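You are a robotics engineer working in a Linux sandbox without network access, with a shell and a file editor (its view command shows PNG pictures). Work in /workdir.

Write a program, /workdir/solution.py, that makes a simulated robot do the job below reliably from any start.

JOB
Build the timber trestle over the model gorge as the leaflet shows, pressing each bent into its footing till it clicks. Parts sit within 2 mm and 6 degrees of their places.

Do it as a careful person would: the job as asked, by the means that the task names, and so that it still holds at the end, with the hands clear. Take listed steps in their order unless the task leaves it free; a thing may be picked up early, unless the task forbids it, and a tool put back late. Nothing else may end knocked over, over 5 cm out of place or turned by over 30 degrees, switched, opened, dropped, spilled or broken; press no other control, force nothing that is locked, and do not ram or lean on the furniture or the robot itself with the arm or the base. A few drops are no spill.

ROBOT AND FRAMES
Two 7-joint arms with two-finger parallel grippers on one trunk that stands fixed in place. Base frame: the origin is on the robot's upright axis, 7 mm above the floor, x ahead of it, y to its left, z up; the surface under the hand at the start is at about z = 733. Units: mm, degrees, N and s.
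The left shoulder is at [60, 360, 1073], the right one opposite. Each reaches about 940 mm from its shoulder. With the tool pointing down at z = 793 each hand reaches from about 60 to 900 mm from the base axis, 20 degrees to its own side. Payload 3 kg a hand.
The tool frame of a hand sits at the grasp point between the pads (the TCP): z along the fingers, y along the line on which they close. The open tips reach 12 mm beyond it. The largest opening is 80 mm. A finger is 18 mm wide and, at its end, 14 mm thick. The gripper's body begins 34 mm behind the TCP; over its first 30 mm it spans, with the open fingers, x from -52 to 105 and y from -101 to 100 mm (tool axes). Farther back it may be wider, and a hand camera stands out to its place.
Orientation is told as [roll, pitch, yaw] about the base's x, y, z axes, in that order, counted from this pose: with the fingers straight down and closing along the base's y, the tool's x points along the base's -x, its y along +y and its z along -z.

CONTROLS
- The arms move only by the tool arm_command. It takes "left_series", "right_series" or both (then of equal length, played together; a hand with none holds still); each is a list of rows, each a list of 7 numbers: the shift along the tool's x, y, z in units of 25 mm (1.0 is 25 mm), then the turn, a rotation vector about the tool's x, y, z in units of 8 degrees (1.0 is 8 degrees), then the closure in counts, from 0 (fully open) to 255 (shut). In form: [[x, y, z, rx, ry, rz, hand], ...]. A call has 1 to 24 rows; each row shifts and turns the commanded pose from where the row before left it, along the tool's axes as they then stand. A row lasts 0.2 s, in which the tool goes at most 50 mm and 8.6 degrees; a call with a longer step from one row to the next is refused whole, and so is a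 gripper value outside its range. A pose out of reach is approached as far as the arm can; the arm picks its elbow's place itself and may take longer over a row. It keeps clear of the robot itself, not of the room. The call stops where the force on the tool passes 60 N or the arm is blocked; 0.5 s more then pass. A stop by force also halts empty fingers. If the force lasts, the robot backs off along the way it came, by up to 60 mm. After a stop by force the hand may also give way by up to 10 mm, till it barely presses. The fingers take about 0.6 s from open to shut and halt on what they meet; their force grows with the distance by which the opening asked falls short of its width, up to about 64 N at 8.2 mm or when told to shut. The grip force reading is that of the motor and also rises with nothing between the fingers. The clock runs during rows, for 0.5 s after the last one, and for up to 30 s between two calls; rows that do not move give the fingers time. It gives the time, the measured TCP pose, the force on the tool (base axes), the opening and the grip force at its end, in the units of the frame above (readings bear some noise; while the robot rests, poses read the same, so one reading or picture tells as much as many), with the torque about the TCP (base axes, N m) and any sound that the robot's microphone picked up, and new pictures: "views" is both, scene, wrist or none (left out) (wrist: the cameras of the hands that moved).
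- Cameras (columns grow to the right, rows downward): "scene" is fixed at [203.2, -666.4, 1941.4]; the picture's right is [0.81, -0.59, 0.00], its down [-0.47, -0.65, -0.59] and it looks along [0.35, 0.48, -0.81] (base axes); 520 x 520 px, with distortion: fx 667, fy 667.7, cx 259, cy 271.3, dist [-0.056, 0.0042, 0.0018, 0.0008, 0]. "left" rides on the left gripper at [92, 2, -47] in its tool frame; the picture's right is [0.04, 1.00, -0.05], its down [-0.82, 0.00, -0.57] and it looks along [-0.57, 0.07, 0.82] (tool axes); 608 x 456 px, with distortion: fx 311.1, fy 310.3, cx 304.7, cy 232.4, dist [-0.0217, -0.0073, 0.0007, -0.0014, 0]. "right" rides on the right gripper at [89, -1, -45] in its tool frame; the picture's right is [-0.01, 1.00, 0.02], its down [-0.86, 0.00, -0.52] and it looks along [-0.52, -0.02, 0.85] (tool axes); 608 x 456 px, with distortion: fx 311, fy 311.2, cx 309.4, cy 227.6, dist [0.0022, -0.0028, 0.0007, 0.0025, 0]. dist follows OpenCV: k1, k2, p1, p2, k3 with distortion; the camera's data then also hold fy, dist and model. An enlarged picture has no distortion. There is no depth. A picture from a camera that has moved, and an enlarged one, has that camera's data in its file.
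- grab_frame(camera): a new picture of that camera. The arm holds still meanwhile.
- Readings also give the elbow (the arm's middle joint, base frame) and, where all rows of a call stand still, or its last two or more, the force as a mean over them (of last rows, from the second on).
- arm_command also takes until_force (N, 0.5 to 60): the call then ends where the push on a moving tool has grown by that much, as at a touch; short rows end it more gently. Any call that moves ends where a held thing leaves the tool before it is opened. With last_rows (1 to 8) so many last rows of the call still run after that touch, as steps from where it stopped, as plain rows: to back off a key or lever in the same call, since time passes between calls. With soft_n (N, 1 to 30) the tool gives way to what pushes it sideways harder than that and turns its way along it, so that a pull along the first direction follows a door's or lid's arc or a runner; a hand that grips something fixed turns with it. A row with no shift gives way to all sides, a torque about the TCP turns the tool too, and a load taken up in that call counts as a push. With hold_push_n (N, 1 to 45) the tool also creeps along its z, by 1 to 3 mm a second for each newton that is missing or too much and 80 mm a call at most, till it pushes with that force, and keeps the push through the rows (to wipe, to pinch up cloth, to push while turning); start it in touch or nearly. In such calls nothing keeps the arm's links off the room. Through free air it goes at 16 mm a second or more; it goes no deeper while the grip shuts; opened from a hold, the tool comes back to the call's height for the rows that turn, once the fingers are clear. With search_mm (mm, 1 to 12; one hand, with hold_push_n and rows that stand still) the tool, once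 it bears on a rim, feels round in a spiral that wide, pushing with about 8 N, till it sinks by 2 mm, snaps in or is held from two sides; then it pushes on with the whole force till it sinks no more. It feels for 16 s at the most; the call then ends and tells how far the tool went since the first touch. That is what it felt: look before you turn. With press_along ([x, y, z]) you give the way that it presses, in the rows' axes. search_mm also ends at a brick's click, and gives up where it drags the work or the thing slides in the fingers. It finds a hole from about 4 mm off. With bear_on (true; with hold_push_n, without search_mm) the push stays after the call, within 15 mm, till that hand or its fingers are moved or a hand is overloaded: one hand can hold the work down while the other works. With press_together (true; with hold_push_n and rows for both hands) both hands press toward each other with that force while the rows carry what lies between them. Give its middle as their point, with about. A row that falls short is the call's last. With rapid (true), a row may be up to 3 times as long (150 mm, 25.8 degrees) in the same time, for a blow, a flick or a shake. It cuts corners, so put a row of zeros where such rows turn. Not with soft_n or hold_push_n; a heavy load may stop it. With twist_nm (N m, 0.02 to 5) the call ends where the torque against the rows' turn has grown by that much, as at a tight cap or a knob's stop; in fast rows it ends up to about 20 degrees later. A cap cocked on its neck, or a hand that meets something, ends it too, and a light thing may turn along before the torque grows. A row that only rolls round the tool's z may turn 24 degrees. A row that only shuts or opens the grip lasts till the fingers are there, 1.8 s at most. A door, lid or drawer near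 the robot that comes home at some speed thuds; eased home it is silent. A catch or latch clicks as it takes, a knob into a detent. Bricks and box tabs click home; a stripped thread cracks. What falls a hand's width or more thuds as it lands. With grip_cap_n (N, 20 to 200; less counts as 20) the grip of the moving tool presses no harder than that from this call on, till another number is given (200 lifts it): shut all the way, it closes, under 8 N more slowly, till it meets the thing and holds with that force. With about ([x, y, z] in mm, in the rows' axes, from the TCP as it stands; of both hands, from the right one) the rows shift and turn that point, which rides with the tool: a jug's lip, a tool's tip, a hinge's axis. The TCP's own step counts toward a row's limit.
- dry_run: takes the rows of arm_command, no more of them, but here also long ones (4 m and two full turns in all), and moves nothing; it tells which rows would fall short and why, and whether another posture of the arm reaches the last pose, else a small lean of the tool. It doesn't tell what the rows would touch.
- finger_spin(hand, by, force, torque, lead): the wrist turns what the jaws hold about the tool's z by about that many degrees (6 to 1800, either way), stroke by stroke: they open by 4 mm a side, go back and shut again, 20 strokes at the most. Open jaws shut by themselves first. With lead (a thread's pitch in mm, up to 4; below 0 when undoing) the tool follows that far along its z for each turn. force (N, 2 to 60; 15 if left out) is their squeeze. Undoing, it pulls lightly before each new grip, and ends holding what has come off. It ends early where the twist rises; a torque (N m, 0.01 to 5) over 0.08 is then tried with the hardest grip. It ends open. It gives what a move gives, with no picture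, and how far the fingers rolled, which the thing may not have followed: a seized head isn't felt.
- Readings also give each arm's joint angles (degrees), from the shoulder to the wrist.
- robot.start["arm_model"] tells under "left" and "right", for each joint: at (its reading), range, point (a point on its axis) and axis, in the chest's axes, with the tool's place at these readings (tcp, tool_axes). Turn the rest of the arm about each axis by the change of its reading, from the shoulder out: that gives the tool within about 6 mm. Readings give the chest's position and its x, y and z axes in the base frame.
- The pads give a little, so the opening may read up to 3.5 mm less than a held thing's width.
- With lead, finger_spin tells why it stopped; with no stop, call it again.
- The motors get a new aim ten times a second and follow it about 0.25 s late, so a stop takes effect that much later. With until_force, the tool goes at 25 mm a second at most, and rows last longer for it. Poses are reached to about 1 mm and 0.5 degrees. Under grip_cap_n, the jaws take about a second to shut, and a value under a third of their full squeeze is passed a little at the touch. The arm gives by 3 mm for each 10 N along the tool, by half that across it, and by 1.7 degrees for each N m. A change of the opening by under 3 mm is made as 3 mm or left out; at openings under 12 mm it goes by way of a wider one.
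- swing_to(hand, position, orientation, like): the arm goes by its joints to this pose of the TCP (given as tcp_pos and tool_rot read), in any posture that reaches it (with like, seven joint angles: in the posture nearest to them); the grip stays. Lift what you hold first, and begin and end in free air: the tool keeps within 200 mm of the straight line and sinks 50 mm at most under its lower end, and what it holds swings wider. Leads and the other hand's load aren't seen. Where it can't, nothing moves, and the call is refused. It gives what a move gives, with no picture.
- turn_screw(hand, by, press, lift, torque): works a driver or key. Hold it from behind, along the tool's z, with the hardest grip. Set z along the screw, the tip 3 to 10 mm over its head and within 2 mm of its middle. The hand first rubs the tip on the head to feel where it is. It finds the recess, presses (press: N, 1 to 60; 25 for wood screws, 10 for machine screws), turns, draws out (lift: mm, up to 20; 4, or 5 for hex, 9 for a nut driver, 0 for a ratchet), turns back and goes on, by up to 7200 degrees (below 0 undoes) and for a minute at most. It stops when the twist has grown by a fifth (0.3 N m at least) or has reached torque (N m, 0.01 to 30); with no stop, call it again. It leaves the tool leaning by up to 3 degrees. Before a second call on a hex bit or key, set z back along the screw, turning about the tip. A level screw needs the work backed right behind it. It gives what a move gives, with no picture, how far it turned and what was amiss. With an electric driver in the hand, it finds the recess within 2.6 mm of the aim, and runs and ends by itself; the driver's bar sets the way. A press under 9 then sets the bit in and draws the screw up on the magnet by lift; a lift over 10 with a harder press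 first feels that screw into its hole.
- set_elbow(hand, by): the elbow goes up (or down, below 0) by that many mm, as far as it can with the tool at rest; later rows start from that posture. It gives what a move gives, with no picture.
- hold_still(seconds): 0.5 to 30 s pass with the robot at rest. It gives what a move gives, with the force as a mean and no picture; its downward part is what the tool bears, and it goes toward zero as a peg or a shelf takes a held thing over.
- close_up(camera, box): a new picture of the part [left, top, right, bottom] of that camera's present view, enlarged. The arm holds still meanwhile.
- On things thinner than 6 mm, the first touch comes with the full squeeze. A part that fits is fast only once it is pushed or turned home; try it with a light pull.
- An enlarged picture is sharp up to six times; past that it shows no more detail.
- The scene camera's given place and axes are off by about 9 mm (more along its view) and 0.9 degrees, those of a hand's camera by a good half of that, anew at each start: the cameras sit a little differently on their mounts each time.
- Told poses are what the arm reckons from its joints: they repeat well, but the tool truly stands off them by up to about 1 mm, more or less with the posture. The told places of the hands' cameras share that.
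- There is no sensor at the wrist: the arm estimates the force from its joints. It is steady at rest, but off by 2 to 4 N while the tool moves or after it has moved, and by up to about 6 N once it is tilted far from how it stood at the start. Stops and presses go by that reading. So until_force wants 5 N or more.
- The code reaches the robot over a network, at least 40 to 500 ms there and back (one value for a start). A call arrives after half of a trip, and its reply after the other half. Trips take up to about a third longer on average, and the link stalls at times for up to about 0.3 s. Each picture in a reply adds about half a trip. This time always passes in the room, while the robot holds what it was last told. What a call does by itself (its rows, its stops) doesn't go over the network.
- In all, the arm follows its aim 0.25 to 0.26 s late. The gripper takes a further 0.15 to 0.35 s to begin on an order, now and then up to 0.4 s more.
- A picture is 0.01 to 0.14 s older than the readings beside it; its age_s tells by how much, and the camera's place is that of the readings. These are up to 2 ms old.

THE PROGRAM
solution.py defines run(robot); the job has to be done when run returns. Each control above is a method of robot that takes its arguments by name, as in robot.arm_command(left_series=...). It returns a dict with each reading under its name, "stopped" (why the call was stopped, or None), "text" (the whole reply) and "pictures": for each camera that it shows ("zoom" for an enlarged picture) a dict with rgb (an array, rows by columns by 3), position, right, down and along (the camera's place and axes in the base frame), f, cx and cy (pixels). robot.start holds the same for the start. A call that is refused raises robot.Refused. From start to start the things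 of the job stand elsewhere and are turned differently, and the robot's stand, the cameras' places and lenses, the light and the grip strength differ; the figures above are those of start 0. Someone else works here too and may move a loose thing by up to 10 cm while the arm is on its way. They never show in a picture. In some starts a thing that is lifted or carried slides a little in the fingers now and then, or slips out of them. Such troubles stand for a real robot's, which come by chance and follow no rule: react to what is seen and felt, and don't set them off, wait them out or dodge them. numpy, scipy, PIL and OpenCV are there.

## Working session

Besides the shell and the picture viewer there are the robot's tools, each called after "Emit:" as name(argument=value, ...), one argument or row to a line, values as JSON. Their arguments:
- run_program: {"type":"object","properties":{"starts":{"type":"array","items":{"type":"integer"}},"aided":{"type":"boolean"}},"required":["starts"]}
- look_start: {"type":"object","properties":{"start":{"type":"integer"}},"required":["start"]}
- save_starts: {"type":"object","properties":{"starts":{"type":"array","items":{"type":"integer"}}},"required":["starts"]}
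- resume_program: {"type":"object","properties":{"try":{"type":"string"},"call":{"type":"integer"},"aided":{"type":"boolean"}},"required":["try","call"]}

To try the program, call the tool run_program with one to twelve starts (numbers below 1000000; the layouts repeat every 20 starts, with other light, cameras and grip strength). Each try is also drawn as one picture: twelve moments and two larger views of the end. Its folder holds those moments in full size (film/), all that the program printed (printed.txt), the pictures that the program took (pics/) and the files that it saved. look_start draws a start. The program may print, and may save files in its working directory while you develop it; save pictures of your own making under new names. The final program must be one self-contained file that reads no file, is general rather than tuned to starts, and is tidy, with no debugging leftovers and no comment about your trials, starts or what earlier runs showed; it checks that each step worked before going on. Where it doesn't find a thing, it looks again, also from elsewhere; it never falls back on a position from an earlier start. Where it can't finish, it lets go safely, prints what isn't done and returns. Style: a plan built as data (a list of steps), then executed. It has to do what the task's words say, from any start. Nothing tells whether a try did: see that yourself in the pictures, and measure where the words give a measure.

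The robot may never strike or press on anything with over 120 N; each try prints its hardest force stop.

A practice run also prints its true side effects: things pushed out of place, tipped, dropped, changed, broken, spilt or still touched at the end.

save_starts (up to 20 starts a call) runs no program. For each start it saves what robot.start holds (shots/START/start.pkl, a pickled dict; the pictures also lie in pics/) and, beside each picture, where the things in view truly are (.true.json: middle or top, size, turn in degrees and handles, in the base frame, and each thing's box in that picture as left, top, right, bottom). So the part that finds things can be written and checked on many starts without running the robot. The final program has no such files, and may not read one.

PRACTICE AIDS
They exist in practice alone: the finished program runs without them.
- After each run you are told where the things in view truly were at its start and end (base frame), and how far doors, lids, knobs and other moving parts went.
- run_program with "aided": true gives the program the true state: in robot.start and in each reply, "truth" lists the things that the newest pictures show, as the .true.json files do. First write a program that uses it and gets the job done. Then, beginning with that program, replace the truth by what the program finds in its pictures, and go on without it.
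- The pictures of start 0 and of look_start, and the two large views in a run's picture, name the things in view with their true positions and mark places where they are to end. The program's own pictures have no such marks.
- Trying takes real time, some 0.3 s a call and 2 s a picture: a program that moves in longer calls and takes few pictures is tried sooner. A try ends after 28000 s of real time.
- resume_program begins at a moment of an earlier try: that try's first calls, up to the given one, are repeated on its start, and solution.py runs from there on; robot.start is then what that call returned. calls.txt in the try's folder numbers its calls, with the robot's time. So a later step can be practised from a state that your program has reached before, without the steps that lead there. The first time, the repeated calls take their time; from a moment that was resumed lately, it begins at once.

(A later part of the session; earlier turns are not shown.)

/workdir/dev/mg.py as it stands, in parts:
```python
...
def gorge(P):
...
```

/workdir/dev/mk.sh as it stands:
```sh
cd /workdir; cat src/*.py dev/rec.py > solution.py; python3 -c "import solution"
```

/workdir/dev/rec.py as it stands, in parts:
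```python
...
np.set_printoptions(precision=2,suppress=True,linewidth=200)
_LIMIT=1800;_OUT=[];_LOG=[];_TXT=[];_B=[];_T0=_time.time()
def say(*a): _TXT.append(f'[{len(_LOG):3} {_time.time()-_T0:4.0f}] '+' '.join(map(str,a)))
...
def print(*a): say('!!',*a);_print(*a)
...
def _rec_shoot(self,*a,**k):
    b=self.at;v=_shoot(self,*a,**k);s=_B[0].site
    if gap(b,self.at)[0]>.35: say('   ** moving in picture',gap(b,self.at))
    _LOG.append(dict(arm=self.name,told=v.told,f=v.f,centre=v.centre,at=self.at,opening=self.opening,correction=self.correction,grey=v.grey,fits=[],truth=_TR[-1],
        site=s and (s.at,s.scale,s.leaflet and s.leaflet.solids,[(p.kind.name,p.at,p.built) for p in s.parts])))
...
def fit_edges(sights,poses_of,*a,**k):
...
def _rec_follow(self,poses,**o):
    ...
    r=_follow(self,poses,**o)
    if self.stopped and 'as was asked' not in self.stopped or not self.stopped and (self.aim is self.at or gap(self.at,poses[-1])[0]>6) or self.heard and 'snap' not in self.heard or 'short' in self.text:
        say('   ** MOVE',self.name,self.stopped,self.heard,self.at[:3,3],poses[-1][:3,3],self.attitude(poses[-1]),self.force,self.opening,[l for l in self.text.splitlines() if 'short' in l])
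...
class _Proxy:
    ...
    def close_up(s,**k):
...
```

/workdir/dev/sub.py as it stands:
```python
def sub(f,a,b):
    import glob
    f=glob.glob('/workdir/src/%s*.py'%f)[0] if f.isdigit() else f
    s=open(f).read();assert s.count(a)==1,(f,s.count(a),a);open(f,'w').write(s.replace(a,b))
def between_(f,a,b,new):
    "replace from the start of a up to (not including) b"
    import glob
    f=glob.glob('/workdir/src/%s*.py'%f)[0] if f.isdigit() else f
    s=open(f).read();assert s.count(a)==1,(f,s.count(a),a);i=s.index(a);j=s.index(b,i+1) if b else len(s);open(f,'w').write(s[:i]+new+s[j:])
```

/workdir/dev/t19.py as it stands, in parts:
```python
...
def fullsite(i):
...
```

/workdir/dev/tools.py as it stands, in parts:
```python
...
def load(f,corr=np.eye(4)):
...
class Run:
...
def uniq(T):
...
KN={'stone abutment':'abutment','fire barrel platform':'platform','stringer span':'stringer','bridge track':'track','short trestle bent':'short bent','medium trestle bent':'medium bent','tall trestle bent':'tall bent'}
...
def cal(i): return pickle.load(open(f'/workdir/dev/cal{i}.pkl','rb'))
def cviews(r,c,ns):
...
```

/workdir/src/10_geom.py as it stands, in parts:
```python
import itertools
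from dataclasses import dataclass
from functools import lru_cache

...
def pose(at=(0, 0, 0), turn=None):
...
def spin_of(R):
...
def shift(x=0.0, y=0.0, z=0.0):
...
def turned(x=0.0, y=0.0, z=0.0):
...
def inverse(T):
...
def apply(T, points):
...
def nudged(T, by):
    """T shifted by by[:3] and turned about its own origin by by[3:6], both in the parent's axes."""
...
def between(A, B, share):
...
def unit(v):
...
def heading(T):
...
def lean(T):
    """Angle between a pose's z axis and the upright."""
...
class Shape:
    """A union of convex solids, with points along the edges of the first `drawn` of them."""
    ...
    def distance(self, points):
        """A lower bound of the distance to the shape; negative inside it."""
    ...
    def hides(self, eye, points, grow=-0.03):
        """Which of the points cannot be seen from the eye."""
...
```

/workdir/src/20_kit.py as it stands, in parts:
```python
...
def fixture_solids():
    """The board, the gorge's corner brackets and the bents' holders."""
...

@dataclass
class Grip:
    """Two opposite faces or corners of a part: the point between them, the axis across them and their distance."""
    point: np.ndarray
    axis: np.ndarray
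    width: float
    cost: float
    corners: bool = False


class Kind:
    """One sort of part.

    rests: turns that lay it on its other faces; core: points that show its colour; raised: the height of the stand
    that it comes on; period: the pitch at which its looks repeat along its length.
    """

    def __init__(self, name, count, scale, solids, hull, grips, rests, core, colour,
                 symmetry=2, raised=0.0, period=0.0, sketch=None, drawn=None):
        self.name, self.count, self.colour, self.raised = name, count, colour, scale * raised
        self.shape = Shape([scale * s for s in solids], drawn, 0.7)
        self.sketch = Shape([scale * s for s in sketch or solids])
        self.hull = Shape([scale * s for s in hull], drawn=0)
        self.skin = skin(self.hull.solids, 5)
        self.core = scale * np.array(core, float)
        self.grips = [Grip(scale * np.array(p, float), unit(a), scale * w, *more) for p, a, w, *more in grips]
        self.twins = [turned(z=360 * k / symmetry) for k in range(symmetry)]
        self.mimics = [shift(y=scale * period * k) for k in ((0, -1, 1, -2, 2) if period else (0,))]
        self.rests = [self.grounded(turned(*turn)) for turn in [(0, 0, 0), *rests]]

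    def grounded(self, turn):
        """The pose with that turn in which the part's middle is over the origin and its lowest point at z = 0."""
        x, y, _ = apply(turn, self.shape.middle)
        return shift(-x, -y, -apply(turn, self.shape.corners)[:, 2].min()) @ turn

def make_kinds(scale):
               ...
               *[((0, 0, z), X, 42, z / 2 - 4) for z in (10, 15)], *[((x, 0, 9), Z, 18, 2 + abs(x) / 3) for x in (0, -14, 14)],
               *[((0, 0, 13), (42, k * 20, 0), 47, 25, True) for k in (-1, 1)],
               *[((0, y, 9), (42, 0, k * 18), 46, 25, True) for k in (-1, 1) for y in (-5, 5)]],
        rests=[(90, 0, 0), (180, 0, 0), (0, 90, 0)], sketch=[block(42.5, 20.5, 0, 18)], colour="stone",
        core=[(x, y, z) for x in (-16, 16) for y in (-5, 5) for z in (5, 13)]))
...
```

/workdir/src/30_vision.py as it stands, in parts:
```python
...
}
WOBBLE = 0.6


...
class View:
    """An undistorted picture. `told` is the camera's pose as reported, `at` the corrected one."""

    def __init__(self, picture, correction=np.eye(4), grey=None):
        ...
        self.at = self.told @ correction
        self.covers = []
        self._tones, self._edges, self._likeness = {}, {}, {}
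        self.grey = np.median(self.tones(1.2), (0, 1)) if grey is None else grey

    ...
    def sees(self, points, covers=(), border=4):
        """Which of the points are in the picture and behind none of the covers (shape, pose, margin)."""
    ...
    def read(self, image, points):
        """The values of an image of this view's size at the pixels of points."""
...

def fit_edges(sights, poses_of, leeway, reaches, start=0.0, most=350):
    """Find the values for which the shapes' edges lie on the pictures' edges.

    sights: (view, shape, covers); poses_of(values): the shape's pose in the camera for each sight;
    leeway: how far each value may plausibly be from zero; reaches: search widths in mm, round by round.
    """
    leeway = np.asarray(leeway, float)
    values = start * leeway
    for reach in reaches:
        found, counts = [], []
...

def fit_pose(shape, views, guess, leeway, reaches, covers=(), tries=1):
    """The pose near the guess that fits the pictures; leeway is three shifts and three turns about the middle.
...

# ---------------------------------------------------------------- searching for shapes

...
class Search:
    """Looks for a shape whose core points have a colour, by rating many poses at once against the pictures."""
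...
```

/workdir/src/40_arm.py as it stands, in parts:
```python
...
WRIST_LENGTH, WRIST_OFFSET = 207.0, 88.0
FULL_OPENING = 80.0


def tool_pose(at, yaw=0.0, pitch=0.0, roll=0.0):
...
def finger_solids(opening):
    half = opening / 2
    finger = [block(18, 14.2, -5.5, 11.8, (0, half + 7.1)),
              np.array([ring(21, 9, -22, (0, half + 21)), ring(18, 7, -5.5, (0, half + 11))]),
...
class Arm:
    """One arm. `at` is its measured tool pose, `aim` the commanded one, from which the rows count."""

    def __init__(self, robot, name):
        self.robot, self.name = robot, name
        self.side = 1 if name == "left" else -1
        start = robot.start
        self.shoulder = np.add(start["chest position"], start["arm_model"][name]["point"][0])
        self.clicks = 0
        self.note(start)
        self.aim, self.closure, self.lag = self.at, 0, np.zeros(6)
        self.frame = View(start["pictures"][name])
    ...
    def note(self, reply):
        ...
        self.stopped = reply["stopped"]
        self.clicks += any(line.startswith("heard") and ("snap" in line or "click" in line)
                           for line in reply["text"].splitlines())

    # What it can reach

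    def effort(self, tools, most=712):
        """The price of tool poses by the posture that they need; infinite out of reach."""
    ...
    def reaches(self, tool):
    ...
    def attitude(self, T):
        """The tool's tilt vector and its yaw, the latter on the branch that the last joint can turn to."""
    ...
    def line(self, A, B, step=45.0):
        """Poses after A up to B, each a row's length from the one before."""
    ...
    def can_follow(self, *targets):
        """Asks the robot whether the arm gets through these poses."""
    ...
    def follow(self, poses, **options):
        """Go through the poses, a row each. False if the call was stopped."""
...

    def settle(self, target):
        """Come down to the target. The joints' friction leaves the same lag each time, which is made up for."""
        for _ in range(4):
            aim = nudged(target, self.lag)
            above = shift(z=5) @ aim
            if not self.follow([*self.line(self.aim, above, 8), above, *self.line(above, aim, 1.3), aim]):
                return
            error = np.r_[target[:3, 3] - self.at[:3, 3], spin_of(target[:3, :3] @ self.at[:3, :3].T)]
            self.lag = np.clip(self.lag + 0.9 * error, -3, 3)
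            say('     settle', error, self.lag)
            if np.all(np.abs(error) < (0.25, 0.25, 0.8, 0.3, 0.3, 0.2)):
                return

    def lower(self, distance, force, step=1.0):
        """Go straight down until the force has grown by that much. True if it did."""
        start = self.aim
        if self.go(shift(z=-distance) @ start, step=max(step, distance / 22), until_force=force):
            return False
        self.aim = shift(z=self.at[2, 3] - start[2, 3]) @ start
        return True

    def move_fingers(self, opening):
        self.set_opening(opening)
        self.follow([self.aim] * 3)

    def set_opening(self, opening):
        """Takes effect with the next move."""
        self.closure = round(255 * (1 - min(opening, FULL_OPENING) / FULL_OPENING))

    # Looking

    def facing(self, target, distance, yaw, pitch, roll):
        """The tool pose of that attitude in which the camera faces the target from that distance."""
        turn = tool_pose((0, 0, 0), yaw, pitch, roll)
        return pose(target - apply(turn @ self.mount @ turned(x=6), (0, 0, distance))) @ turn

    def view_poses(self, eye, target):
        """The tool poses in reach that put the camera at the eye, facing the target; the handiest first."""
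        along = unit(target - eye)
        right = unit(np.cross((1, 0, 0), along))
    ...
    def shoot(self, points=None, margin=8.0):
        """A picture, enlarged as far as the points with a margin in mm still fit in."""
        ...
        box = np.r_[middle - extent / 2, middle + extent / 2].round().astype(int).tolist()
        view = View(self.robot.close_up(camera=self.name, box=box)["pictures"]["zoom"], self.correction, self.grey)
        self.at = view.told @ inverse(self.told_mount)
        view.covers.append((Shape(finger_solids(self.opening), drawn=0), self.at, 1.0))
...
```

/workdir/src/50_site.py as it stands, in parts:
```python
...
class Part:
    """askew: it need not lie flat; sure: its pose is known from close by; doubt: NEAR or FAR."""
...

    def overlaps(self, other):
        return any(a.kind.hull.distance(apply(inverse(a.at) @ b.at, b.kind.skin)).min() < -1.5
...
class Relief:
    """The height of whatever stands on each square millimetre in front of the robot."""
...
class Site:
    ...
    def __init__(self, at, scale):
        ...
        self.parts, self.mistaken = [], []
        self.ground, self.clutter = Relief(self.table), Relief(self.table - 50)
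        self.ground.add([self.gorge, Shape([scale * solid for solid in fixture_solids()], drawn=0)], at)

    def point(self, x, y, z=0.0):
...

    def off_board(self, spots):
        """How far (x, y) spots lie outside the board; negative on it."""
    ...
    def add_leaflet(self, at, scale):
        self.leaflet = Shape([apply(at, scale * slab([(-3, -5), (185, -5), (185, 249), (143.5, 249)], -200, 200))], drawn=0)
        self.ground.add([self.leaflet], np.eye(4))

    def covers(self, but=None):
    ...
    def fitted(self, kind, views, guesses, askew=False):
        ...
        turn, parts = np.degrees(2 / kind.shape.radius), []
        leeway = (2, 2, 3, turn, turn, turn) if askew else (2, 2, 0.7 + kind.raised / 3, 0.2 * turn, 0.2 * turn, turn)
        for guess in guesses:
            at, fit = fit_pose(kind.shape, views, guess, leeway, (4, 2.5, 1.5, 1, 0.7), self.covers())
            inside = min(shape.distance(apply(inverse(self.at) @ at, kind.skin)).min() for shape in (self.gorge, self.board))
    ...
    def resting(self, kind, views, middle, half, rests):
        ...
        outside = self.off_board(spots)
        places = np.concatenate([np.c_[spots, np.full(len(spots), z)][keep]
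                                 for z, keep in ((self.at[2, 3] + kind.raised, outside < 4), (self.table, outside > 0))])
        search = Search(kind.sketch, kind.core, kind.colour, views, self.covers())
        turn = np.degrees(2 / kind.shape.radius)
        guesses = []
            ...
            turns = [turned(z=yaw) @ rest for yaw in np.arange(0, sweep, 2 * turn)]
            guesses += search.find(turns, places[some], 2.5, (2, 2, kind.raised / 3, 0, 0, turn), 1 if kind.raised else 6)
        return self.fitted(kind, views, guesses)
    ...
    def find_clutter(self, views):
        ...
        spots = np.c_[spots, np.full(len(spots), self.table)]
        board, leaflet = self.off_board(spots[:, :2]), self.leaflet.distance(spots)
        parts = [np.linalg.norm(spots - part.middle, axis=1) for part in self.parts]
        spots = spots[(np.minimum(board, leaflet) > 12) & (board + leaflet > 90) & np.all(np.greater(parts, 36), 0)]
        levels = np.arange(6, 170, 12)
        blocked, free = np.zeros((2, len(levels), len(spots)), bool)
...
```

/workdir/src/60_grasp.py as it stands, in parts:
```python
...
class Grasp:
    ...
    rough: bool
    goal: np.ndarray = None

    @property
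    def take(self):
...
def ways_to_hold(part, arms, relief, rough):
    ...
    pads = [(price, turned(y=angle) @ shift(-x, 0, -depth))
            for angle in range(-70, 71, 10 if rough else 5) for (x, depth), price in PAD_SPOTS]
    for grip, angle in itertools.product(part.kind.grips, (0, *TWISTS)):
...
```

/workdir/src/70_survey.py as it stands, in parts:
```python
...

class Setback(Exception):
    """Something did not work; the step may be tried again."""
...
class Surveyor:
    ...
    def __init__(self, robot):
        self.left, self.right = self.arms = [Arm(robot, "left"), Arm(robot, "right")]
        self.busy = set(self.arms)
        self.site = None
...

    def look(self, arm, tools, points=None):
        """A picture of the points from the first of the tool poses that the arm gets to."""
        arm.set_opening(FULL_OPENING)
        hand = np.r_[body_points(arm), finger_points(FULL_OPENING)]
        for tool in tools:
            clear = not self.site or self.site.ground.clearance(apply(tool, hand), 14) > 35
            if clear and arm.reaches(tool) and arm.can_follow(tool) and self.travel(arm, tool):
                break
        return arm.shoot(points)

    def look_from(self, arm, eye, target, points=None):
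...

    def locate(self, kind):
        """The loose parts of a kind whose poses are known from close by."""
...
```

```bash
cd /workdir && cat > /tmp/e.py <<'E'
exec(open('dev/sub.py').read())
between_('50','        board, leaflet = self.off_board','        levels = ','''        apart = np.sort([self.off_board(spots[:, :2]), self.leaflet.distance(spots),
                         *[part.kind.hull.distance(apply(inverse(part.at), spots)) for part in self.parts]], 0)
        spots = spots[(apart[0] > 15) & (apart[0] + apart[1] > 85)]
''')
between_('20','               *[((0, 0, 13), (42, k * 20, 0)','        rests=[(90, 0, 0), (180','''               *[((0, 0, 13), (42, k * y, 0), 47, 25, True) for k in (-1, 1) for y in (12, 20, 28)],
               *[((0, y, 9), (42, 0, k * z), 46, 25, True) for k in (-1, 1) for y in (-5, 5) for z in (11, 18, 26, 33)]],
''')
sub('60','10 if rough else 5','5')
E
python3 /tmp/e.py; cat > /tmp/c2.py <<'E'
__name__='x';exec(open('/workdir/dev/t19.py').read())
for i in range(40,60):
    S,arms=fullsite(i);r=Run(i);c=cal(i);V=cviews(r,c,(7,8,9,15,16,17));S.clutter=Relief(S.table-50);S.find_clutter(V)
    d=list(pickle.load(open(f'dev/site{i}.pkl','rb')));d[5]=S.clutter.heights.astype(np.float16);pickle.dump(d,open(f'dev/site{i}.pkl','wb'))
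    print(i,[round(-S.clutter.clearance(np.array([[*t['centre'][:2],S.table]]),4)) for t in uniq(r.extra+r.truth) if t['name'] not in KN and not any(w in t['name'] for w in ('gorge','board','leaf'))],end='; ')
E
python3 /tmp/c2.py; echo; sed -i '$d' /tmp/c.py; python3 /tmp/c.py; python3 dev/t19.py 43
```

```text
40 [132]; 41 [132, 168]; 42 [168]; 43 []; 44 [168, 168]; 45 [168, 132]; 46 [168]; 47 [168]; 48 [132]; 49 [168]; 50 []; 51 [144]; 52 [168]; 53 [];    (no fit for tilted abutment 24 )
54 []; 55 []; 56 [168, 168]; 57 [168]; 58 [168]; 59 [168, 168]; 
18.1 9.5 (44, 0) [  1. -10.   6.] 23 [22, 78, 30, 20, 41, 95]
14.5 9.0 (44, 0) [  2. -10.  12.] 23 [21, 78, 16, 22, 41, 129]
0.1 6.6 (44, 0) [  6. -29. 192.] 22 [10, 58, 19, 5, 2, 66]
-1.2 11.5 (44, 0) [  3. -30. 186.] 27 [14, 29, 24, 1, 4, 63]
-4.8 11.2 (44, 0) [ -5. -30. 169.] 27 [31, 62, 24, 7, -4, 55]
-5.9 1.4 (41, 0) [-10. -23. 154.] 22 [10, 46, -4, -4, 5, 62]
-7.7 11.3 (44, 0) [ -1. -30. 177.] 27 [30, 63, -6, 4, 0, 59]
-9.6 6.0 (41, 15) [ -5. -30. 169.] 22 [26, 57, 19, 4, -8, 51]
58 61.7855962090134 21.696968220050024 6.588627988963374 20 0
0 [] []
56 14.57931215856519 7.047080505148826 4.032231653416362 0 0
0 [] []
43 [23s] CLEAR abut r142 t10/8 w44+12 tw0 ST90 -> NONE 5s; l-abut r37 t5/4 w41+12 3s; r-abut r142 t10/8 w44+12 tw0 ST90 3s; r-abut r40 t20/70 w41+12 0s
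```

```bash
cd /workdir
cat > /tmp/e.py <<'E'
exec(open('dev/sub.py').read())
# vision
between_('30','def fit_pose(','# ---------------------------------------------------------------- searching','''def fit_pose(shape, views, guess, leeway, reaches, covers=(), tries=1, hints=(), pivot=None):
    """The pose near the guess that fits the pictures.

    leeway: three shifts and three turns in the pivot's frame, which is the shape's middle unless given.
    The fit starts from each of the hints, then from ever farther round the guess.
    Each of several cameras may stand a little beside its reckoned place.
    """
    pivot = pose(apply(guess, shape.middle)) if pivot is None else pivot
    back = inverse(pivot) @ guess
    leeway = np.maximum([*leeway, *np.repeat([view.wobble * (len(views) > 1) for view in views], 2)], 1e-3)

    def placed(values):
        return pivot @ nudged(np.eye(4), values) @ back

    def poses_of(values):
        return [shift(*aside) @ inverse(view.at) @ placed(values) for view, aside in zip(views, values[6:].reshape(-1, 2))]

    def fit_from(start):
        return fit_edges([(view, shape, covers) for view in views], poses_of, leeway, reaches, np.pad(start, (0, 2 * len(views))))

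    moves = [inverse(pivot) @ hint @ inverse(back) for hint in hints or [guess]]
    best = max((fit_from(np.r_[T[:3, 3], spin_of(T)]) for T in moves), key=lambda fit: fit.score)
    for k, start in enumerate(np.random.default_rng(0).normal(size=(tries - 1, 6))):
        if best.score < 0.8 - 0.01 * k and (fit := fit_from((0.8 + 0.1 * k) * start * leeway[:6])).score > best.score + 0.02:
            best = fit
    return placed(best.values), best


''')
sub('30','reaches, start=0.0, most=350)','reaches, values, most=350)')
sub('30','    values = start * leeway\n','')
sub('30','leeway: how far each value may plausibly be from zero; reaches: search widths in mm, round by round.','leeway: how far each value may plausibly be from zero; reaches: search widths in mm, round by round;\n    values: where to start.')
sub('30','WOBBLE = 0.6\n','')
sub('30','        self.covers = []\n','        self.covers, self.wobble = [], 0.6\n')
sub('30','`at` the corrected one."""','`at` the corrected one (to `wobble` mm)."""')
# arm
sub('40','''    def __init__(self, robot, name):
        self.robot, self.name = robot, name
''','''    def __init__(self, robot, name, clicks):
        self.robot, self.name, self.clicks = robot, name, clicks
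''')
sub('40','        self.clicks = 0\n','')
sub('40','self.aim, self.closure, self.lag = self.at, 0, np.zeros(6)','self.aim, self.closure = self.at, 0')
sub('40','''"""One arm. `at` is its measured tool pose, `aim` the commanded one, from which the rows count."""''','''"""One arm. `at` is its measured tool pose, `aim` the pose that its commands are believed to lead to."""''')
between_('40','        self.clicks += any(','    # What it can reach','''        self.listen(reply)

    def listen(self, reply):
        self.clicks += [line for line in reply["text"].splitlines()
                        if line.startswith("heard") and ("snap" in line or "click" in line)]

''')
between_('40','    def settle(self','    def move_fingers','''    def settle(self, target):
        """Come down to the target, and allow for the lag that the joints' friction leaves."""
        above = shift(z=4) @ target
        for _ in range(3):
            if not self.follow([*self.line(self.aim, above, 8), above, *self.line(above, target, 1.1), target]):
                return
            distance, angle = gap(self.at, target)
            say('     settle', self.at[:3, 3] - target[:3, 3], round(angle, 2))
            self.aim = between(target, self.at, 1.0 if distance > 1 else 0.5)
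            if distance < 0.8 and angle < 0.6:
                return

    def lower(self, target, force, beyond=12.0):
        """Go straight down through the target until the force has grown by that much. True if it did."""
        height = self.aim[2, 3] - target[2, 3]
        heights = np.linspace(height, -beyond, int(np.clip(height + beyond, 2, 24)))
        if self.follow([shift(z=z) @ target for z in heights], until_force=force):
            return False
        self.aim = shift(z=self.at[2, 3] - target[2, 3]) @ target
        return True

    def press(self, target):
        """Touch the target and press ever harder until something clicks. The arm's sideways give is steered out."""
        free, clicks = self.force, len(self.clicks)
        if not self.lower(target, 6, 16):
            return
        touch = self.aim
        way = 0.32 * unit((self.shoulder - target[:3, 3]) * (1, 1, 0)) - (0, 0, 1)
        for _ in range(14):
            force = self.force - free
            say('     press', self.at[:3, 3] - target[:3, 3], force)
            if len(self.clicks) > clicks or force[2] > HARDEST_PRESS:
                break
            deeper = pose(3.5 * way + force * (0.25, 0.25, 0)) @ self.aim
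            if not self.follow([between(self.aim, deeper, 0.5), deeper]):
                return
        self.go(touch, step=6)

''')
sub('40','FULL_OPENING = 80.0\n','FINGER_TIP = 11.8\nFULL_OPENING = 80.0\nHARDEST_PRESS = 50.0\n')
sub('40','-5.5, 11.8, (0','-5.5, FINGER_TIP, (0')
sub('40','''        view = View(self.robot.close_up(camera=self.name, box=box)["pictures"]["zoom"], self.correction, self.grey)
''','''        reply = self.robot.close_up(camera=self.name, box=box)
        self.listen(reply)
        view = View(reply["pictures"]["zoom"], self.correction, self.grey)
''')
# site
sub('50','''        self.ground, self.clutter = Relief(self.table), Relief(self.table - 50)
        self.ground.add([self.gorge, Shape([scale * solid for solid in fixture_solids()], drawn=0)], at)
''','''        self.clutter = Relief(self.table - 50)
        self.ground = self.lay_ground()

    def lay_ground(self):
        ground = Relief(self.table)
        ground.add([self.gorge, Shape([self.scale * solid for solid in fixture_solids()], drawn=0)], self.at)
        ground.add([self.leaflet] if self.leaflet else [], np.eye(4))
        return ground

    def move(self, at):
        """The board has slid, and all that is on it."""
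        for part in self.parts:
            if self.off_board([part.middle[:2]])[0] < 0:
                part.at, part.sure = at @ inverse(self.at) @ part.at, False
        self.at = at
        self.ground = self.lay_ground()
''')
sub('50','        self.ground.add([self.leaflet], np.eye(4))\n','        self.ground = self.lay_ground()\n')
sub('50','''    def off_board(self''','''    def place(self, step):
        return pose(self.point(*step.place), self.at[:3, :3])

    def off_board(self''')
sub('50','0.7 + kind.raised / 3','0.7')
sub('50','(4, 2.5, 1.5, 1, 0.7), self.covers())','(4, 2.5, 1.5, 1, 0.7), self.covers(),\n                               hints=[guess @ mimic for mimic in kind.mimics])')
between_('50','        places = np.concatenate([np.c_[spots','        search = Search(kind.sketch, kind.core, kind.colour, views, self.covers())\n        turn','''        levels = [(self.table, outside > 0), *[(self.at[2, 3] + z, outside < 4) for z in {0, kind.raised}]]
        places = np.concatenate([np.c_[spots, np.full(len(spots), z)][keep] for z, keep in levels])
''')
sub('50','(2, 2, kind.raised / 3, 0, 0, turn), 1 if kind.raised else 6)','(2, 2, 0, 0, 0, turn), 2 if kind.raised else 6)')
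# survey
between_('70','@dataclass\nclass Step:','class Setback','''@dataclass
class Step:
    """An action on a part whose place is given in the gorge's frame. There it sinks `depth` into a slot or over a peg."""
    action: str
    part: str
    place: tuple
    depth: float
    clicks: bool = False

    def __str__(self):
        y = self.place[1]
        return f"{self.action} the {self.part} {'on the left' if y > 0 else 'on the right' if y < 0 else 'in the middle'}"


def make_plan(barrels):
    """The leaflet's steps; barrels are the (x, y) at which its view from above shows them.

    Before them, loose parts that the growing trestle would shut in are moved clear; after them, its top is checked.
    """
    steps = [
        Step("fit", "tall bent", (0, 0, 12), 4.5, clicks=True),
        *[Step("fit", "medium bent", (0, y, 26), 4.5, clicks=True) for y in (-50, 50)],
        *[Step("fit", "short bent", (0, y, 46), 4.5, clicks=True) for y in (-100, 100)],
        *[Step("fit", "abutment", (0, y, 66), 4.5) for y in (139, -139)],
        *[Step("fit", "stringer", (0, y, 84), 3.5) for y in (100, 0, -100)],
        Step("fit", "track", (0, 0, 93), 3.0),
        *[Step("fit", "platform", (x, y, 84), 3.5) for x, y in barrels],
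    ]
    last = {step.part: step for step in steps}
    return [*[replace(last[part], action="clear") for part in ("track", "abutment", "stringer", "platform")],
            *steps, *[replace(step, action="check") for step in steps[-3:]]]


''')
sub('10','import dataclass\n','import dataclass, replace\n')
sub('70','''        self.left, self.right = self.arms = [Arm(robot, "left"), Arm(robot, "right")]
''','''        self.clicks = []
        self.left, self.right = self.arms = [Arm(robot, name, self.clicks) for name in ("left", "right")]
''')
between_('70','    def locate(self, kind):',None,'''    def locate(self, kind, count=1):
        """The loose parts of a kind whose poses are known from close by; at least that many."""
        site = self.site
        for turn in range(7 + count):
            if len(sure := [part for part in site.loose(kind) if part.sure]) >= count:
                return sure
            part = max((part for part in site.loose(kind) if not part.sure), key=site.belief, default=None)
            if part and turn - count not in (2, 5):
                self.inspect(part, turn)
            else:
                self.survey(kind, turn + 1)
        raise Failure(f"a loose {kind.name} was not found")

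    def follow_board(self):
        """Look whether the board has slid."""
        site = self.site
        views = self.views_round(apply(site.at, site.gorge.corners), 2)
        at, fit = fit_pose(site.gorge, views, site.at, (3, 3, 0, 0, 0, 0.8), (4, 2.5, 1.5, 1), site.covers()[1:], tries=25)
        say('   board', fit.values[:6], round(fit.score, 2))
        if fit.score > 0.5 and np.any(np.greater(gap(at, site.at), (1.5, 0.4))):
            site.move(at)

    def align(self, view, but):
        """Correct a picture's pose by the gorge and what is built on it."""
        site = self.site
        pivot, covers = site.at @ shift(z=60), [*site.covers(but)[1:], (but.kind.hull, but.at, 1.5)]
        things = [(site.gorge, site.at), *[(part.kind.shape, part.at) for part in site.parts if part.built and part is not but]]
        sights = [(view, shape, [cover for cover in [(site.gorge, site.at, -0.4), *covers] if cover[1] is not at])
                  for shape, at in things]

        def camera(values):
            return pivot @ inverse(nudged(pivot, values)) @ view.at

        fit = fit_edges(sights, lambda values: [inverse(camera(values)) @ at for _, at in things],
                        (0.8, 0.8, 0.6, 0.12, 0.12, 0.2), (2.2, 1.5, 1, 0.7, 0.5), np.zeros(6), 200)
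        say('     align', fit.values, round(fit.score, 2), sum(fit.counts))
        if fit.score > 0.4:
            view.at, view.wobble = camera(fit.values), 0.05

    def watch(self, arm, part):
        """The other arm, brought to where its camera sees the part under this hand from a second side."""
        other, middle = self.left if arm is self.right else self.right, part.middle
        if other in self.busy:
            return other
        hand, points = hand_shape(arm, round(arm.opening)), apply(part.at, part.kind.skin[::3])
        covers = [*self.site.covers(part), (hand, arm.at, 2.0)]
        own = unit((arm.at @ arm.mount)[:3, 3] - middle)
        forearm = np.linspace(apply(arm.at, (0, 0, -WRIST_LENGTH)), arm.shoulder, 12)

        def outlook(eye):
            hidden = np.any([shape.hides(apply(inverse(at), eye), apply(inverse(at), points), grow) for shape, at, grow in covers], 0)
            return (1 - hidden.mean()) * min(np.linalg.norm(np.cross(unit(eye - middle), own)), 0.7) - (eye - middle)[0] / 3000

        def clear(tool):
            shape = hand_shape(other, FULL_OPENING)
            return (shape.distance(apply(inverse(tool) @ arm.at, body_points(arm))).min() > 50
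                    and shape.distance(apply(inverse(tool), forearm)).min() > 140)

        ways = [apply(turned(z=-other.side * azimuth) @ turned(y=rise), (-1, 0, 0))
                for azimuth in range(10, 101, 15) for rise in (30, 42)]
        ways.sort(key=lambda way: -outlook(middle + 400 * way))
        tools = (tool for way in ways for distance in (370, 420, 480) for tool in other.view_poses(middle + distance * way, middle)[:2])
        for tool in tools:
            if all(map(clear, other.line(other.aim, tool))) and self.free_air(other, tool) and other.can_follow(tool):
                self.busy.add(other)
                other.set_opening(FULL_OPENING)
                other.go(*self.route(other, tool), rest=4)
                say('   watcher', apply(inverse(self.site.at), (tool @ other.mount)[:3, 3]), other.attitude(tool))
                return other
        raise Setback("the other hand cannot get a view of it")

    def views_under(self, arm, part):
        """Aligned pictures of a part in or under a hand: one by that hand, and by the other one for each 110 mm."""
        other = self.watch(arm, part)
        skin = part.kind.skin[np.argsort(part.kind.skin[:, 1])]
        views = [other.shoot(apply(part.at, piece), 16) for piece in np.array_split(skin, int(np.ptp(skin[:, 1]) / 110) + 1)[::2]]
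        for view in views:
            view.covers.append((hand_shape(arm, round(arm.opening)), arm.at, 1.5))
        views.append(arm.shoot(apply(part.at, skin.clip(-80, 80)), 25))
        for view in views:
            self.align(view, part)
        return views


''')
sub('70','one by that hand, and by the other one for each 110 mm.','by that hand and, end by end, by the other.')
between_('70','        hand = np.r_[body_points(arm), finger_points(FULL_OPENING)]','                break\n        return arm.shoot','''        for tool in tools:
            if self.free_air(arm, tool) and arm.reaches(tool) and arm.can_follow(tool) and self.travel(arm, tool):
''')
sub('70','''    def look(self, arm''','''    def free_air(self, arm, tool):
        hand = apply(tool, np.r_[body_points(arm), finger_points(FULL_OPENING)])
        return not self.site or (self.site.ground.clearance(hand, 14) > 35 and self.site.clutter.clearance(hand, 14) > 0)

    def look(self, arm''')
sub('60','''    goal: np.ndarray = None
''','''    goal: np.ndarray = None
    first_hold: np.ndarray = None
''')
sub('50','''    def overlaps(self, other):''','''    def misfit(self, goal, within=np.inf):
        """How far its underside, as far as that is within a distance of its middle, lies beside and above the goal."""
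        corners = self.kind.hull.corners
        off = apply(self.at - goal, corners[corners[:, 2] < 0.1].clip(-within, within))
        return np.linalg.norm(off[:, :2].mean(0)), off[:, 2].max()

    def overlaps(self, other):''')
E
python3 /tmp/e.py
cat > src/80_build.py <<'E'
# ---------------------------------------------------------------- building

# Shifts with which a part is offered to its place, one after the other.
OFFERS = ((0, 0), (0, 0), (0, 0), (0.7, 0), (-0.7, 0), (0, 0.7), (0, -0.7))


class Builder(Surveyor):
    """Takes the parts and builds them in."""

    def __init__(self, robot):
        super().__init__(robot)
        self.plan, self.failed_takes = [], []
        self.held = None

    # Taking, carrying and setting down

    def first_possible(self, grasps):
        """The cheapest of the grasps that the arm can go through with. Those like a failed one cost more."""
        for grasp in grasps:
            grasp.price += sum(20 * np.all(np.less(gap(grasp.take, take), (3, 12))) for take in self.failed_takes)
        for grasp in sorted(grasps, key=lambda grasp: grasp.price):
            above = shift(z=100) @ grasp.take
            self.make_room(grasp.arm)
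            if grasp.arm.can_follow(above, grasp.take, above, shift(z=40) @ grasp.put, shift(z=-8) @ grasp.put):
                say('  GRASP', grasp.part.kind.name, grasp.arm.name, round(grasp.price), 'rough' * grasp.rough, 'from', grasp.part.middle.round(), round(lean(grasp.part.at)), grasp.arm.attitude(grasp.take).round(), grasp.arm.attitude(grasp.put).round(), round(grasp.width), round(grasp.opening - grasp.width), 'to', grasp.goal[:3, 3].round(), round(lean(grasp.goal)))
                return grasp
            say('     dry run failed', round(grasp.price))
        return None

    def look_again(self, grasp):
        """From just above a part, check that it is still there and refine its pose."""
        arm, part, kind, covers = grasp.arm, grasp.part, grasp.part.kind, self.site.covers(grasp.part)
        arm.set_opening(FULL_OPENING)
        for rise in (50, 100, 160):
            self.travel(arm, shift(z=rise) @ grasp.take)
            view = arm.shoot(part.corners, 12)
            if view.sees(apply(part.at, kind.core), covers).mean() > 0.2:
                turn = np.degrees(1 / kind.shape.radius)
                at, fit = fit_pose(kind.shape, [view], part.at, (1, 1, 0.3, 0.2 * turn, 0.2 * turn, turn),
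                                   (2.5, 1.5, 1, 0.6), covers, tries=3)
                say('   pregrasp', rise, fit.values[:6], round(fit.score, 2))
                if fit.score < 0.45:
                    part.doubt = FAR
                    raise Setback("it is no longer where it was")
                part.at = at
                return

    def pick(self, grasp):
        arm = grasp.arm
        grasp.part.sure = False
        self.look_again(grasp)
        take = grasp.take
        way = unit((0, 0, 1) - take[2, 1] * take[:3, 1])
        arm.set_opening(grasp.opening)
        arm.settle(pose(22 * way) @ take)
        self.failed_takes.append(take)
        if not arm.go(pose(20 * way) @ take, take, step=4, rest=1, until_force=9):
            arm.go(pose(50 * way) @ arm.aim)
            raise Setback("the fingers met something")
        arm.move_fingers(0)
        say('   closed', apply(inverse(take), arm.at[:3, 3]), arm.opening, round(grasp.width, 1), arm.force)
        grasp.first_hold = grasp.hold = grasp.hold @ pose(apply(inverse(take), arm.at[:3, 3]) * (1, 0, 1))
        if not grasp.holds() or not arm.go(shift(z=14) @ arm.aim, step=4, until_force=18):
            arm.move_fingers(max(grasp.opening, arm.opening + 2 * RELEASE_GAP))
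            arm.go(pose(50 * way) @ arm.aim, step=15)
            raise Setback("it did not come up with the fingers")
        self.failed_takes.pop()
        self.held = grasp
        self.check_hold()

    def check_hold(self):
        """Keeps track of the carried part; if it is gone, it will be looked for below the hand."""
        grasp = self.held
        grasp.part.at = grasp.arm.at @ inverse(grasp.hold)
        if grasp.arm.stopped:
            grasp.arm.move_fingers(0)
        if not grasp.holds():
            grasp.part.doubt = FAR
            raise Setback("it slipped in the fingers")

    def carry(self, rise):
        """Bring the part over its goal, with room to spare in case it turns in the fingers."""
        grasp, part = self.held, self.held.part
        load = apply(inverse(grasp.hold), part.kind.skin)
        load = np.concatenate([apply(turned(y=angle), load) for angle in (-6, 6)])
        for _ in range(3):
            arrived = self.travel(grasp.arm, shift(z=rise + part.kind.shape.radius / 10) @ grasp.put, load, part)
            self.check_hold()
            if arrived:
                return
        raise Setback("the way was blocked")

    def release(self):
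        grasp, arm = self.held, self.held.arm
        self.held, grasp.part.at = None, arm.at @ inverse(grasp.hold)
        arm.move_fingers(max(grasp.width, arm.opening) + 2 * RELEASE_GAP)
        arm.follow([shift(z=rise) @ arm.aim for rise in (3, 8, 14, 22, 34, 50)])

    def set_down(self):
        """Put the part on the table."""
        grasp = self.held
        self.carry(12)
        grasp.arm.settle(shift(z=10) @ grasp.put)
        grasp.arm.lower(grasp.put, 6)
        say('   set down', grasp.arm.at[:3, 3] - grasp.put[:3, 3], grasp.arm.opening)
        self.release()
        grasp.part.askew = False

    def let_go(self):
        """Lower whatever the hand still has onto a free spot, however it hangs in the fingers."""
        grasp = self.held
        if grasp is None or grasp.arm.opening < 1.5:
            self.held = None
            return
        arm, relief = grasp.arm, self.site.relief(grasp.part)
        tools = [(price, goal @ grasp.hold) for price, goal in resting_goals(self.site, relief, grasp.part)]
        tools = [(price + arm.effort(tool) + crowding(self.site, relief, arm, tool, [(0, grasp.width)])[0], tool)
                 for price, tool in tools]
        load = apply(inverse(grasp.hold), grasp.part.kind.skin)
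        upright = tool_pose(free_spot(self.site, relief, grasp.part.kind) + (0, 0, max(FINGER_TIP, load[:, 2].max())))
        _, tool = min([*tools, (DEAREST, upright)], key=lambda option: option[0])
        self.travel(arm, shift(z=30) @ tool, load + (0, 0, 15), grasp.part)
        arm.lower(tool, 6)
        self.release()
        grasp.part.doubt = NEAR

    # Building in

    def see_hold(self):
        """Measure where the part in the fingers is against the gorge, and so how it is held."""
        self.check_hold()
        grasp, arm, part, kind = self.held, self.held.arm, self.held.part, self.held.part.kind
        views = self.views_under(arm, part)
        turn = np.degrees(1 / min(kind.shape.radius, 50))
        at, fit = fit_pose(kind.shape, views, arm.at @ inverse(grasp.first_hold), (1.5, 0.7, 1.5, 0.6 * turn, 2 * turn, 0.6 * turn),
                           (3, 2, 1.2, 0.7, 0.5), self.site.covers(part), 30,
                           [arm.at @ inverse(grasp.hold) @ mimic for mimic in kind.mimics], arm.at @ shift(z=PAD_MIDDLE))
        say('   in hand', fit.values[:6], np.round(fit.scores, 2), fit.counts, 'off', at[:3, 3] - grasp.goal[:3, 3], spin_of(at @ inverse(grasp.goal)))
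        if fit.score < 0.35:
            raise Setback("it cannot be made out in the fingers")
        part.at, grasp.hold = at, inverse(at) @ arm.at

    def line_up(self, height):
        """Bring the part to a height over its goal, as the cameras see the two."""
        grasp, arm = self.held, self.held.arm
        for _ in range(4):
            before = grasp.put
            self.see_hold()
            if np.all(np.less(gap(shift(z=height) @ grasp.put, arm.at), (1.5, 1))) and gap(before, grasp.put)[0] < 0.6:
                return
            room, _ = crowding(self.site, self.site.relief(grasp.part), arm, shift(z=1.5) @ grasp.put, [(0, grasp.width + 2)])
            if arm.effort(grasp.put, 718) + room == np.inf:
                raise Setback("it has slid too far in the fingers")
            if gap(grasp.put, arm.at)[1] > 4:
                self.carry(height + 6)
            else:
                arm.settle(shift(z=height) @ grasp.put)

    def seat(self, step):
        """Lower the part until it has gone into its place, and let go of it."""
        grasp, arm, depth = self.held, self.held.arm, step.depth * self.site.scale
        self.carry(depth + 8)
        clicks = len(self.clicks)
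        for offer in OFFERS:
            self.line_up(depth + 2)
            target = shift(*offer) @ grasp.put
            arm.lower(target, 6)
            say('   touch', arm.at[:3, 3] - target[:3, 3], spin_of(arm.at @ inverse(target)), arm.force, len(self.clicks) - clicks)
            if depth - 2.2 < arm.at[2, 3] - target[2, 3] < depth + 1:
                arm.lower(target, 11)
                say('   again', arm.at[:3, 3] - target[:3, 3], spin_of(arm.at @ inverse(target)), arm.force, len(self.clicks) - clicks)
            if step.clicks and len(self.clicks) > clicks:
                break
            self.see_hold()
            if np.all(np.less(grasp.part.misfit(grasp.goal, 30), (1.3, depth - 1.3))):
                break
            arm.go(shift(z=depth + 3) @ arm.aim, step=2)
            arm.settle(shift(z=depth + 2) @ grasp.put)
        else:
            raise Setback("it does not go in")
        self.release()

    def press_home(self, grasp):
        """Press on the top of a bent with the shut fingers, held straight down."""
        top = apply(grasp.goal, (0, 0, grasp.part.kind.shape.high[2] + FINGER_TIP))
        options = [(arm, tool_pose(top, heading(grasp.goal) + yaw)) for arm in self.arms for yaw in (0, 180)]
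        arm, tool = min(options, key=lambda one: one[0].effort(one[1]) + 8 * (one[0] is not grasp.arm) + gap(one[1], one[0].aim)[1] / 30)
        arm.set_opening(0)
        self.travel(arm, shift(z=12) @ tool)
        arm.settle(shift(z=4) @ tool)
        arm.press(tool)
        arm.go(shift(z=45) @ arm.aim, step=12)
        return arm

    def check_place(self, part, goal, arm):
        """Look from two sides whether a part under that hand sits in its place."""
        turn = np.degrees(1 / part.kind.shape.radius)
        arm.move_fingers(FULL_OPENING)
        part.at, part.fit = fit_pose(part.kind.shape, self.views_under(arm, part), goal, (1, 1, 1, turn, turn, turn),
                                     (2.5, 1.5, 0.8, 0.5), self.site.covers(part), 8, [goal @ T for T in part.kind.mimics])
        part.askew = True
        say('   CHECK', part.fit.values[:6], np.round(part.fit.scores, 2), np.round(part.misfit(goal), 2))
        if part.fit.score < 0.4 or np.any(np.greater([*part.misfit(goal), gap(part.at, goal)[1]], (1.5, 1.5, 5))):
            raise Setback("it does not sit right")

    # The actions of the plan. Each returns whether its step is done.

    def clear(self, step):
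        """Move the loose parts of a kind to a free spot, if the trestle would later keep the hands from them."""
        site, kind = self.site, self.site.kinds[step.part]
        fits = [other for other in self.plan if other.action == "fit"]
        standing = [Part(site.kinds[other.part], site.place(other)) for other in fits[:fits.index(replace(step, action="fit"))]]

        def near(part):
            return min(np.linalg.norm((part.middle - other.middle)[:2]) for other in standing) < 150

        if not site.lacks(kind) and all(part.fit.score > 0.6 and not near(part) for part in site.loose(kind)):
            return True
        for part in filter(near, self.locate(kind, kind.count)):
            later = min((grasp.price for grasp in plan_moves(site, self.arms, part, site.place(step), standing)), default=DEAREST)
            if grasp := self.first_possible(plan_detours(site, site.relief(part), self.arms, part, later - 10)):
                self.pick(grasp)
                self.set_down()
                return False
        return True

    def fit(self, step):
        """Take a part of the right kind and build it in; if need be, first put it where it is easier to take."""
        site, goal = self.site, self.site.place(step)
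        parts = self.locate(site.kinds[step.part])
        grasp = self.first_possible([grasp for part in parts for grasp in plan_moves(site, self.arms, part, goal)])
        if not grasp:
            for part in parts:
                part.sure = False
            raise Setback("no hand can take it")
        self.pick(grasp)
        if gap(grasp.goal, goal)[0] > 1:
            self.set_down()
            return False
        clicks = len(self.clicks)
        self.seat(step)
        for _ in range(2):
            if step.clicks and len(self.clicks) == clicks:
                self.press_home(grasp)
        if not step.clicks:
            self.check_place(grasp.part, grasp.goal, grasp.arm)
        elif len(self.clicks) == clicks:
            grasp.part.askew = True
            raise Setback("it did not click")
        grasp.part.at, grasp.part.built = grasp.goal, True
        return True

    def check(self, step):
        """Look whether a part still sits in its place, and fit it anew if not."""
        goal = self.site.place(step)
        part = next((part for part in self.site.parts if part.built and gap(part.at, goal)[0] < 1), None)
        if part is None:
            return self.fit(step)
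        tool = tool_pose(goal[:3, 3] + (0, 0, 80), heading(goal), -8)
        arm = min(self.arms, key=lambda arm: arm.effort(tool))
        self.travel(arm, tool)
        place, part.built = part.at, False
        self.check_place(part, place, arm)
        part.at, part.built = place, True
        return True

    def execute(self, step):
        say('STEP', step)
        for _ in range(12):
            try:
                if getattr(self, step.action)(step):
                    return
            except Setback as setback:
                print(f"Setback ({step}): {setback}.")
                self.let_go()
                self.follow_board()
        raise Failure(f"it was not possible to {step}")

    def build(self):
        self.find_gorge()
        say('gorge', self.site.at[:3, 3], heading(self.site.at), self.site.scale, [round(s.weight ** .5, 2) for s in self.sightings])
        self.plan = make_plan(self.read_leaflet())
        self.site.find_clutter(self.survey())
        while self.plan:
            self.execute(self.plan[0])
            del self.plan[0]


def run(robot):
    builder = Builder(robot)
    try:
        builder.build()
        print("The trestle is built.")
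    except (Failure, robot.Refused) as failure:
        print(f"Stopped: {failure}. Not done: {'; '.join(map(str, builder.plan)) or 'the whole trestle'}.")
        builder.let_go()
    builder.make_room()
E
cat > /tmp/e.py <<'E'
exec(open('dev/sub.py').read())
sub('dev/rec.py',"    if gap(b,self.at)[0]>.35: say('   ** moving in picture',gap(b,self.at))\n","")
sub('dev/rec.py','_LIMIT=1800','_LIMIT=2400')
sub('dev/rec.py','gap(self.at,poses[-1])[0]>6)','gap(self.at,poses[-1])[0]>6 and len(poses)>2)')
E
python3 /tmp/e.py; sh dev/mk.sh
```

```text
(no output)
```

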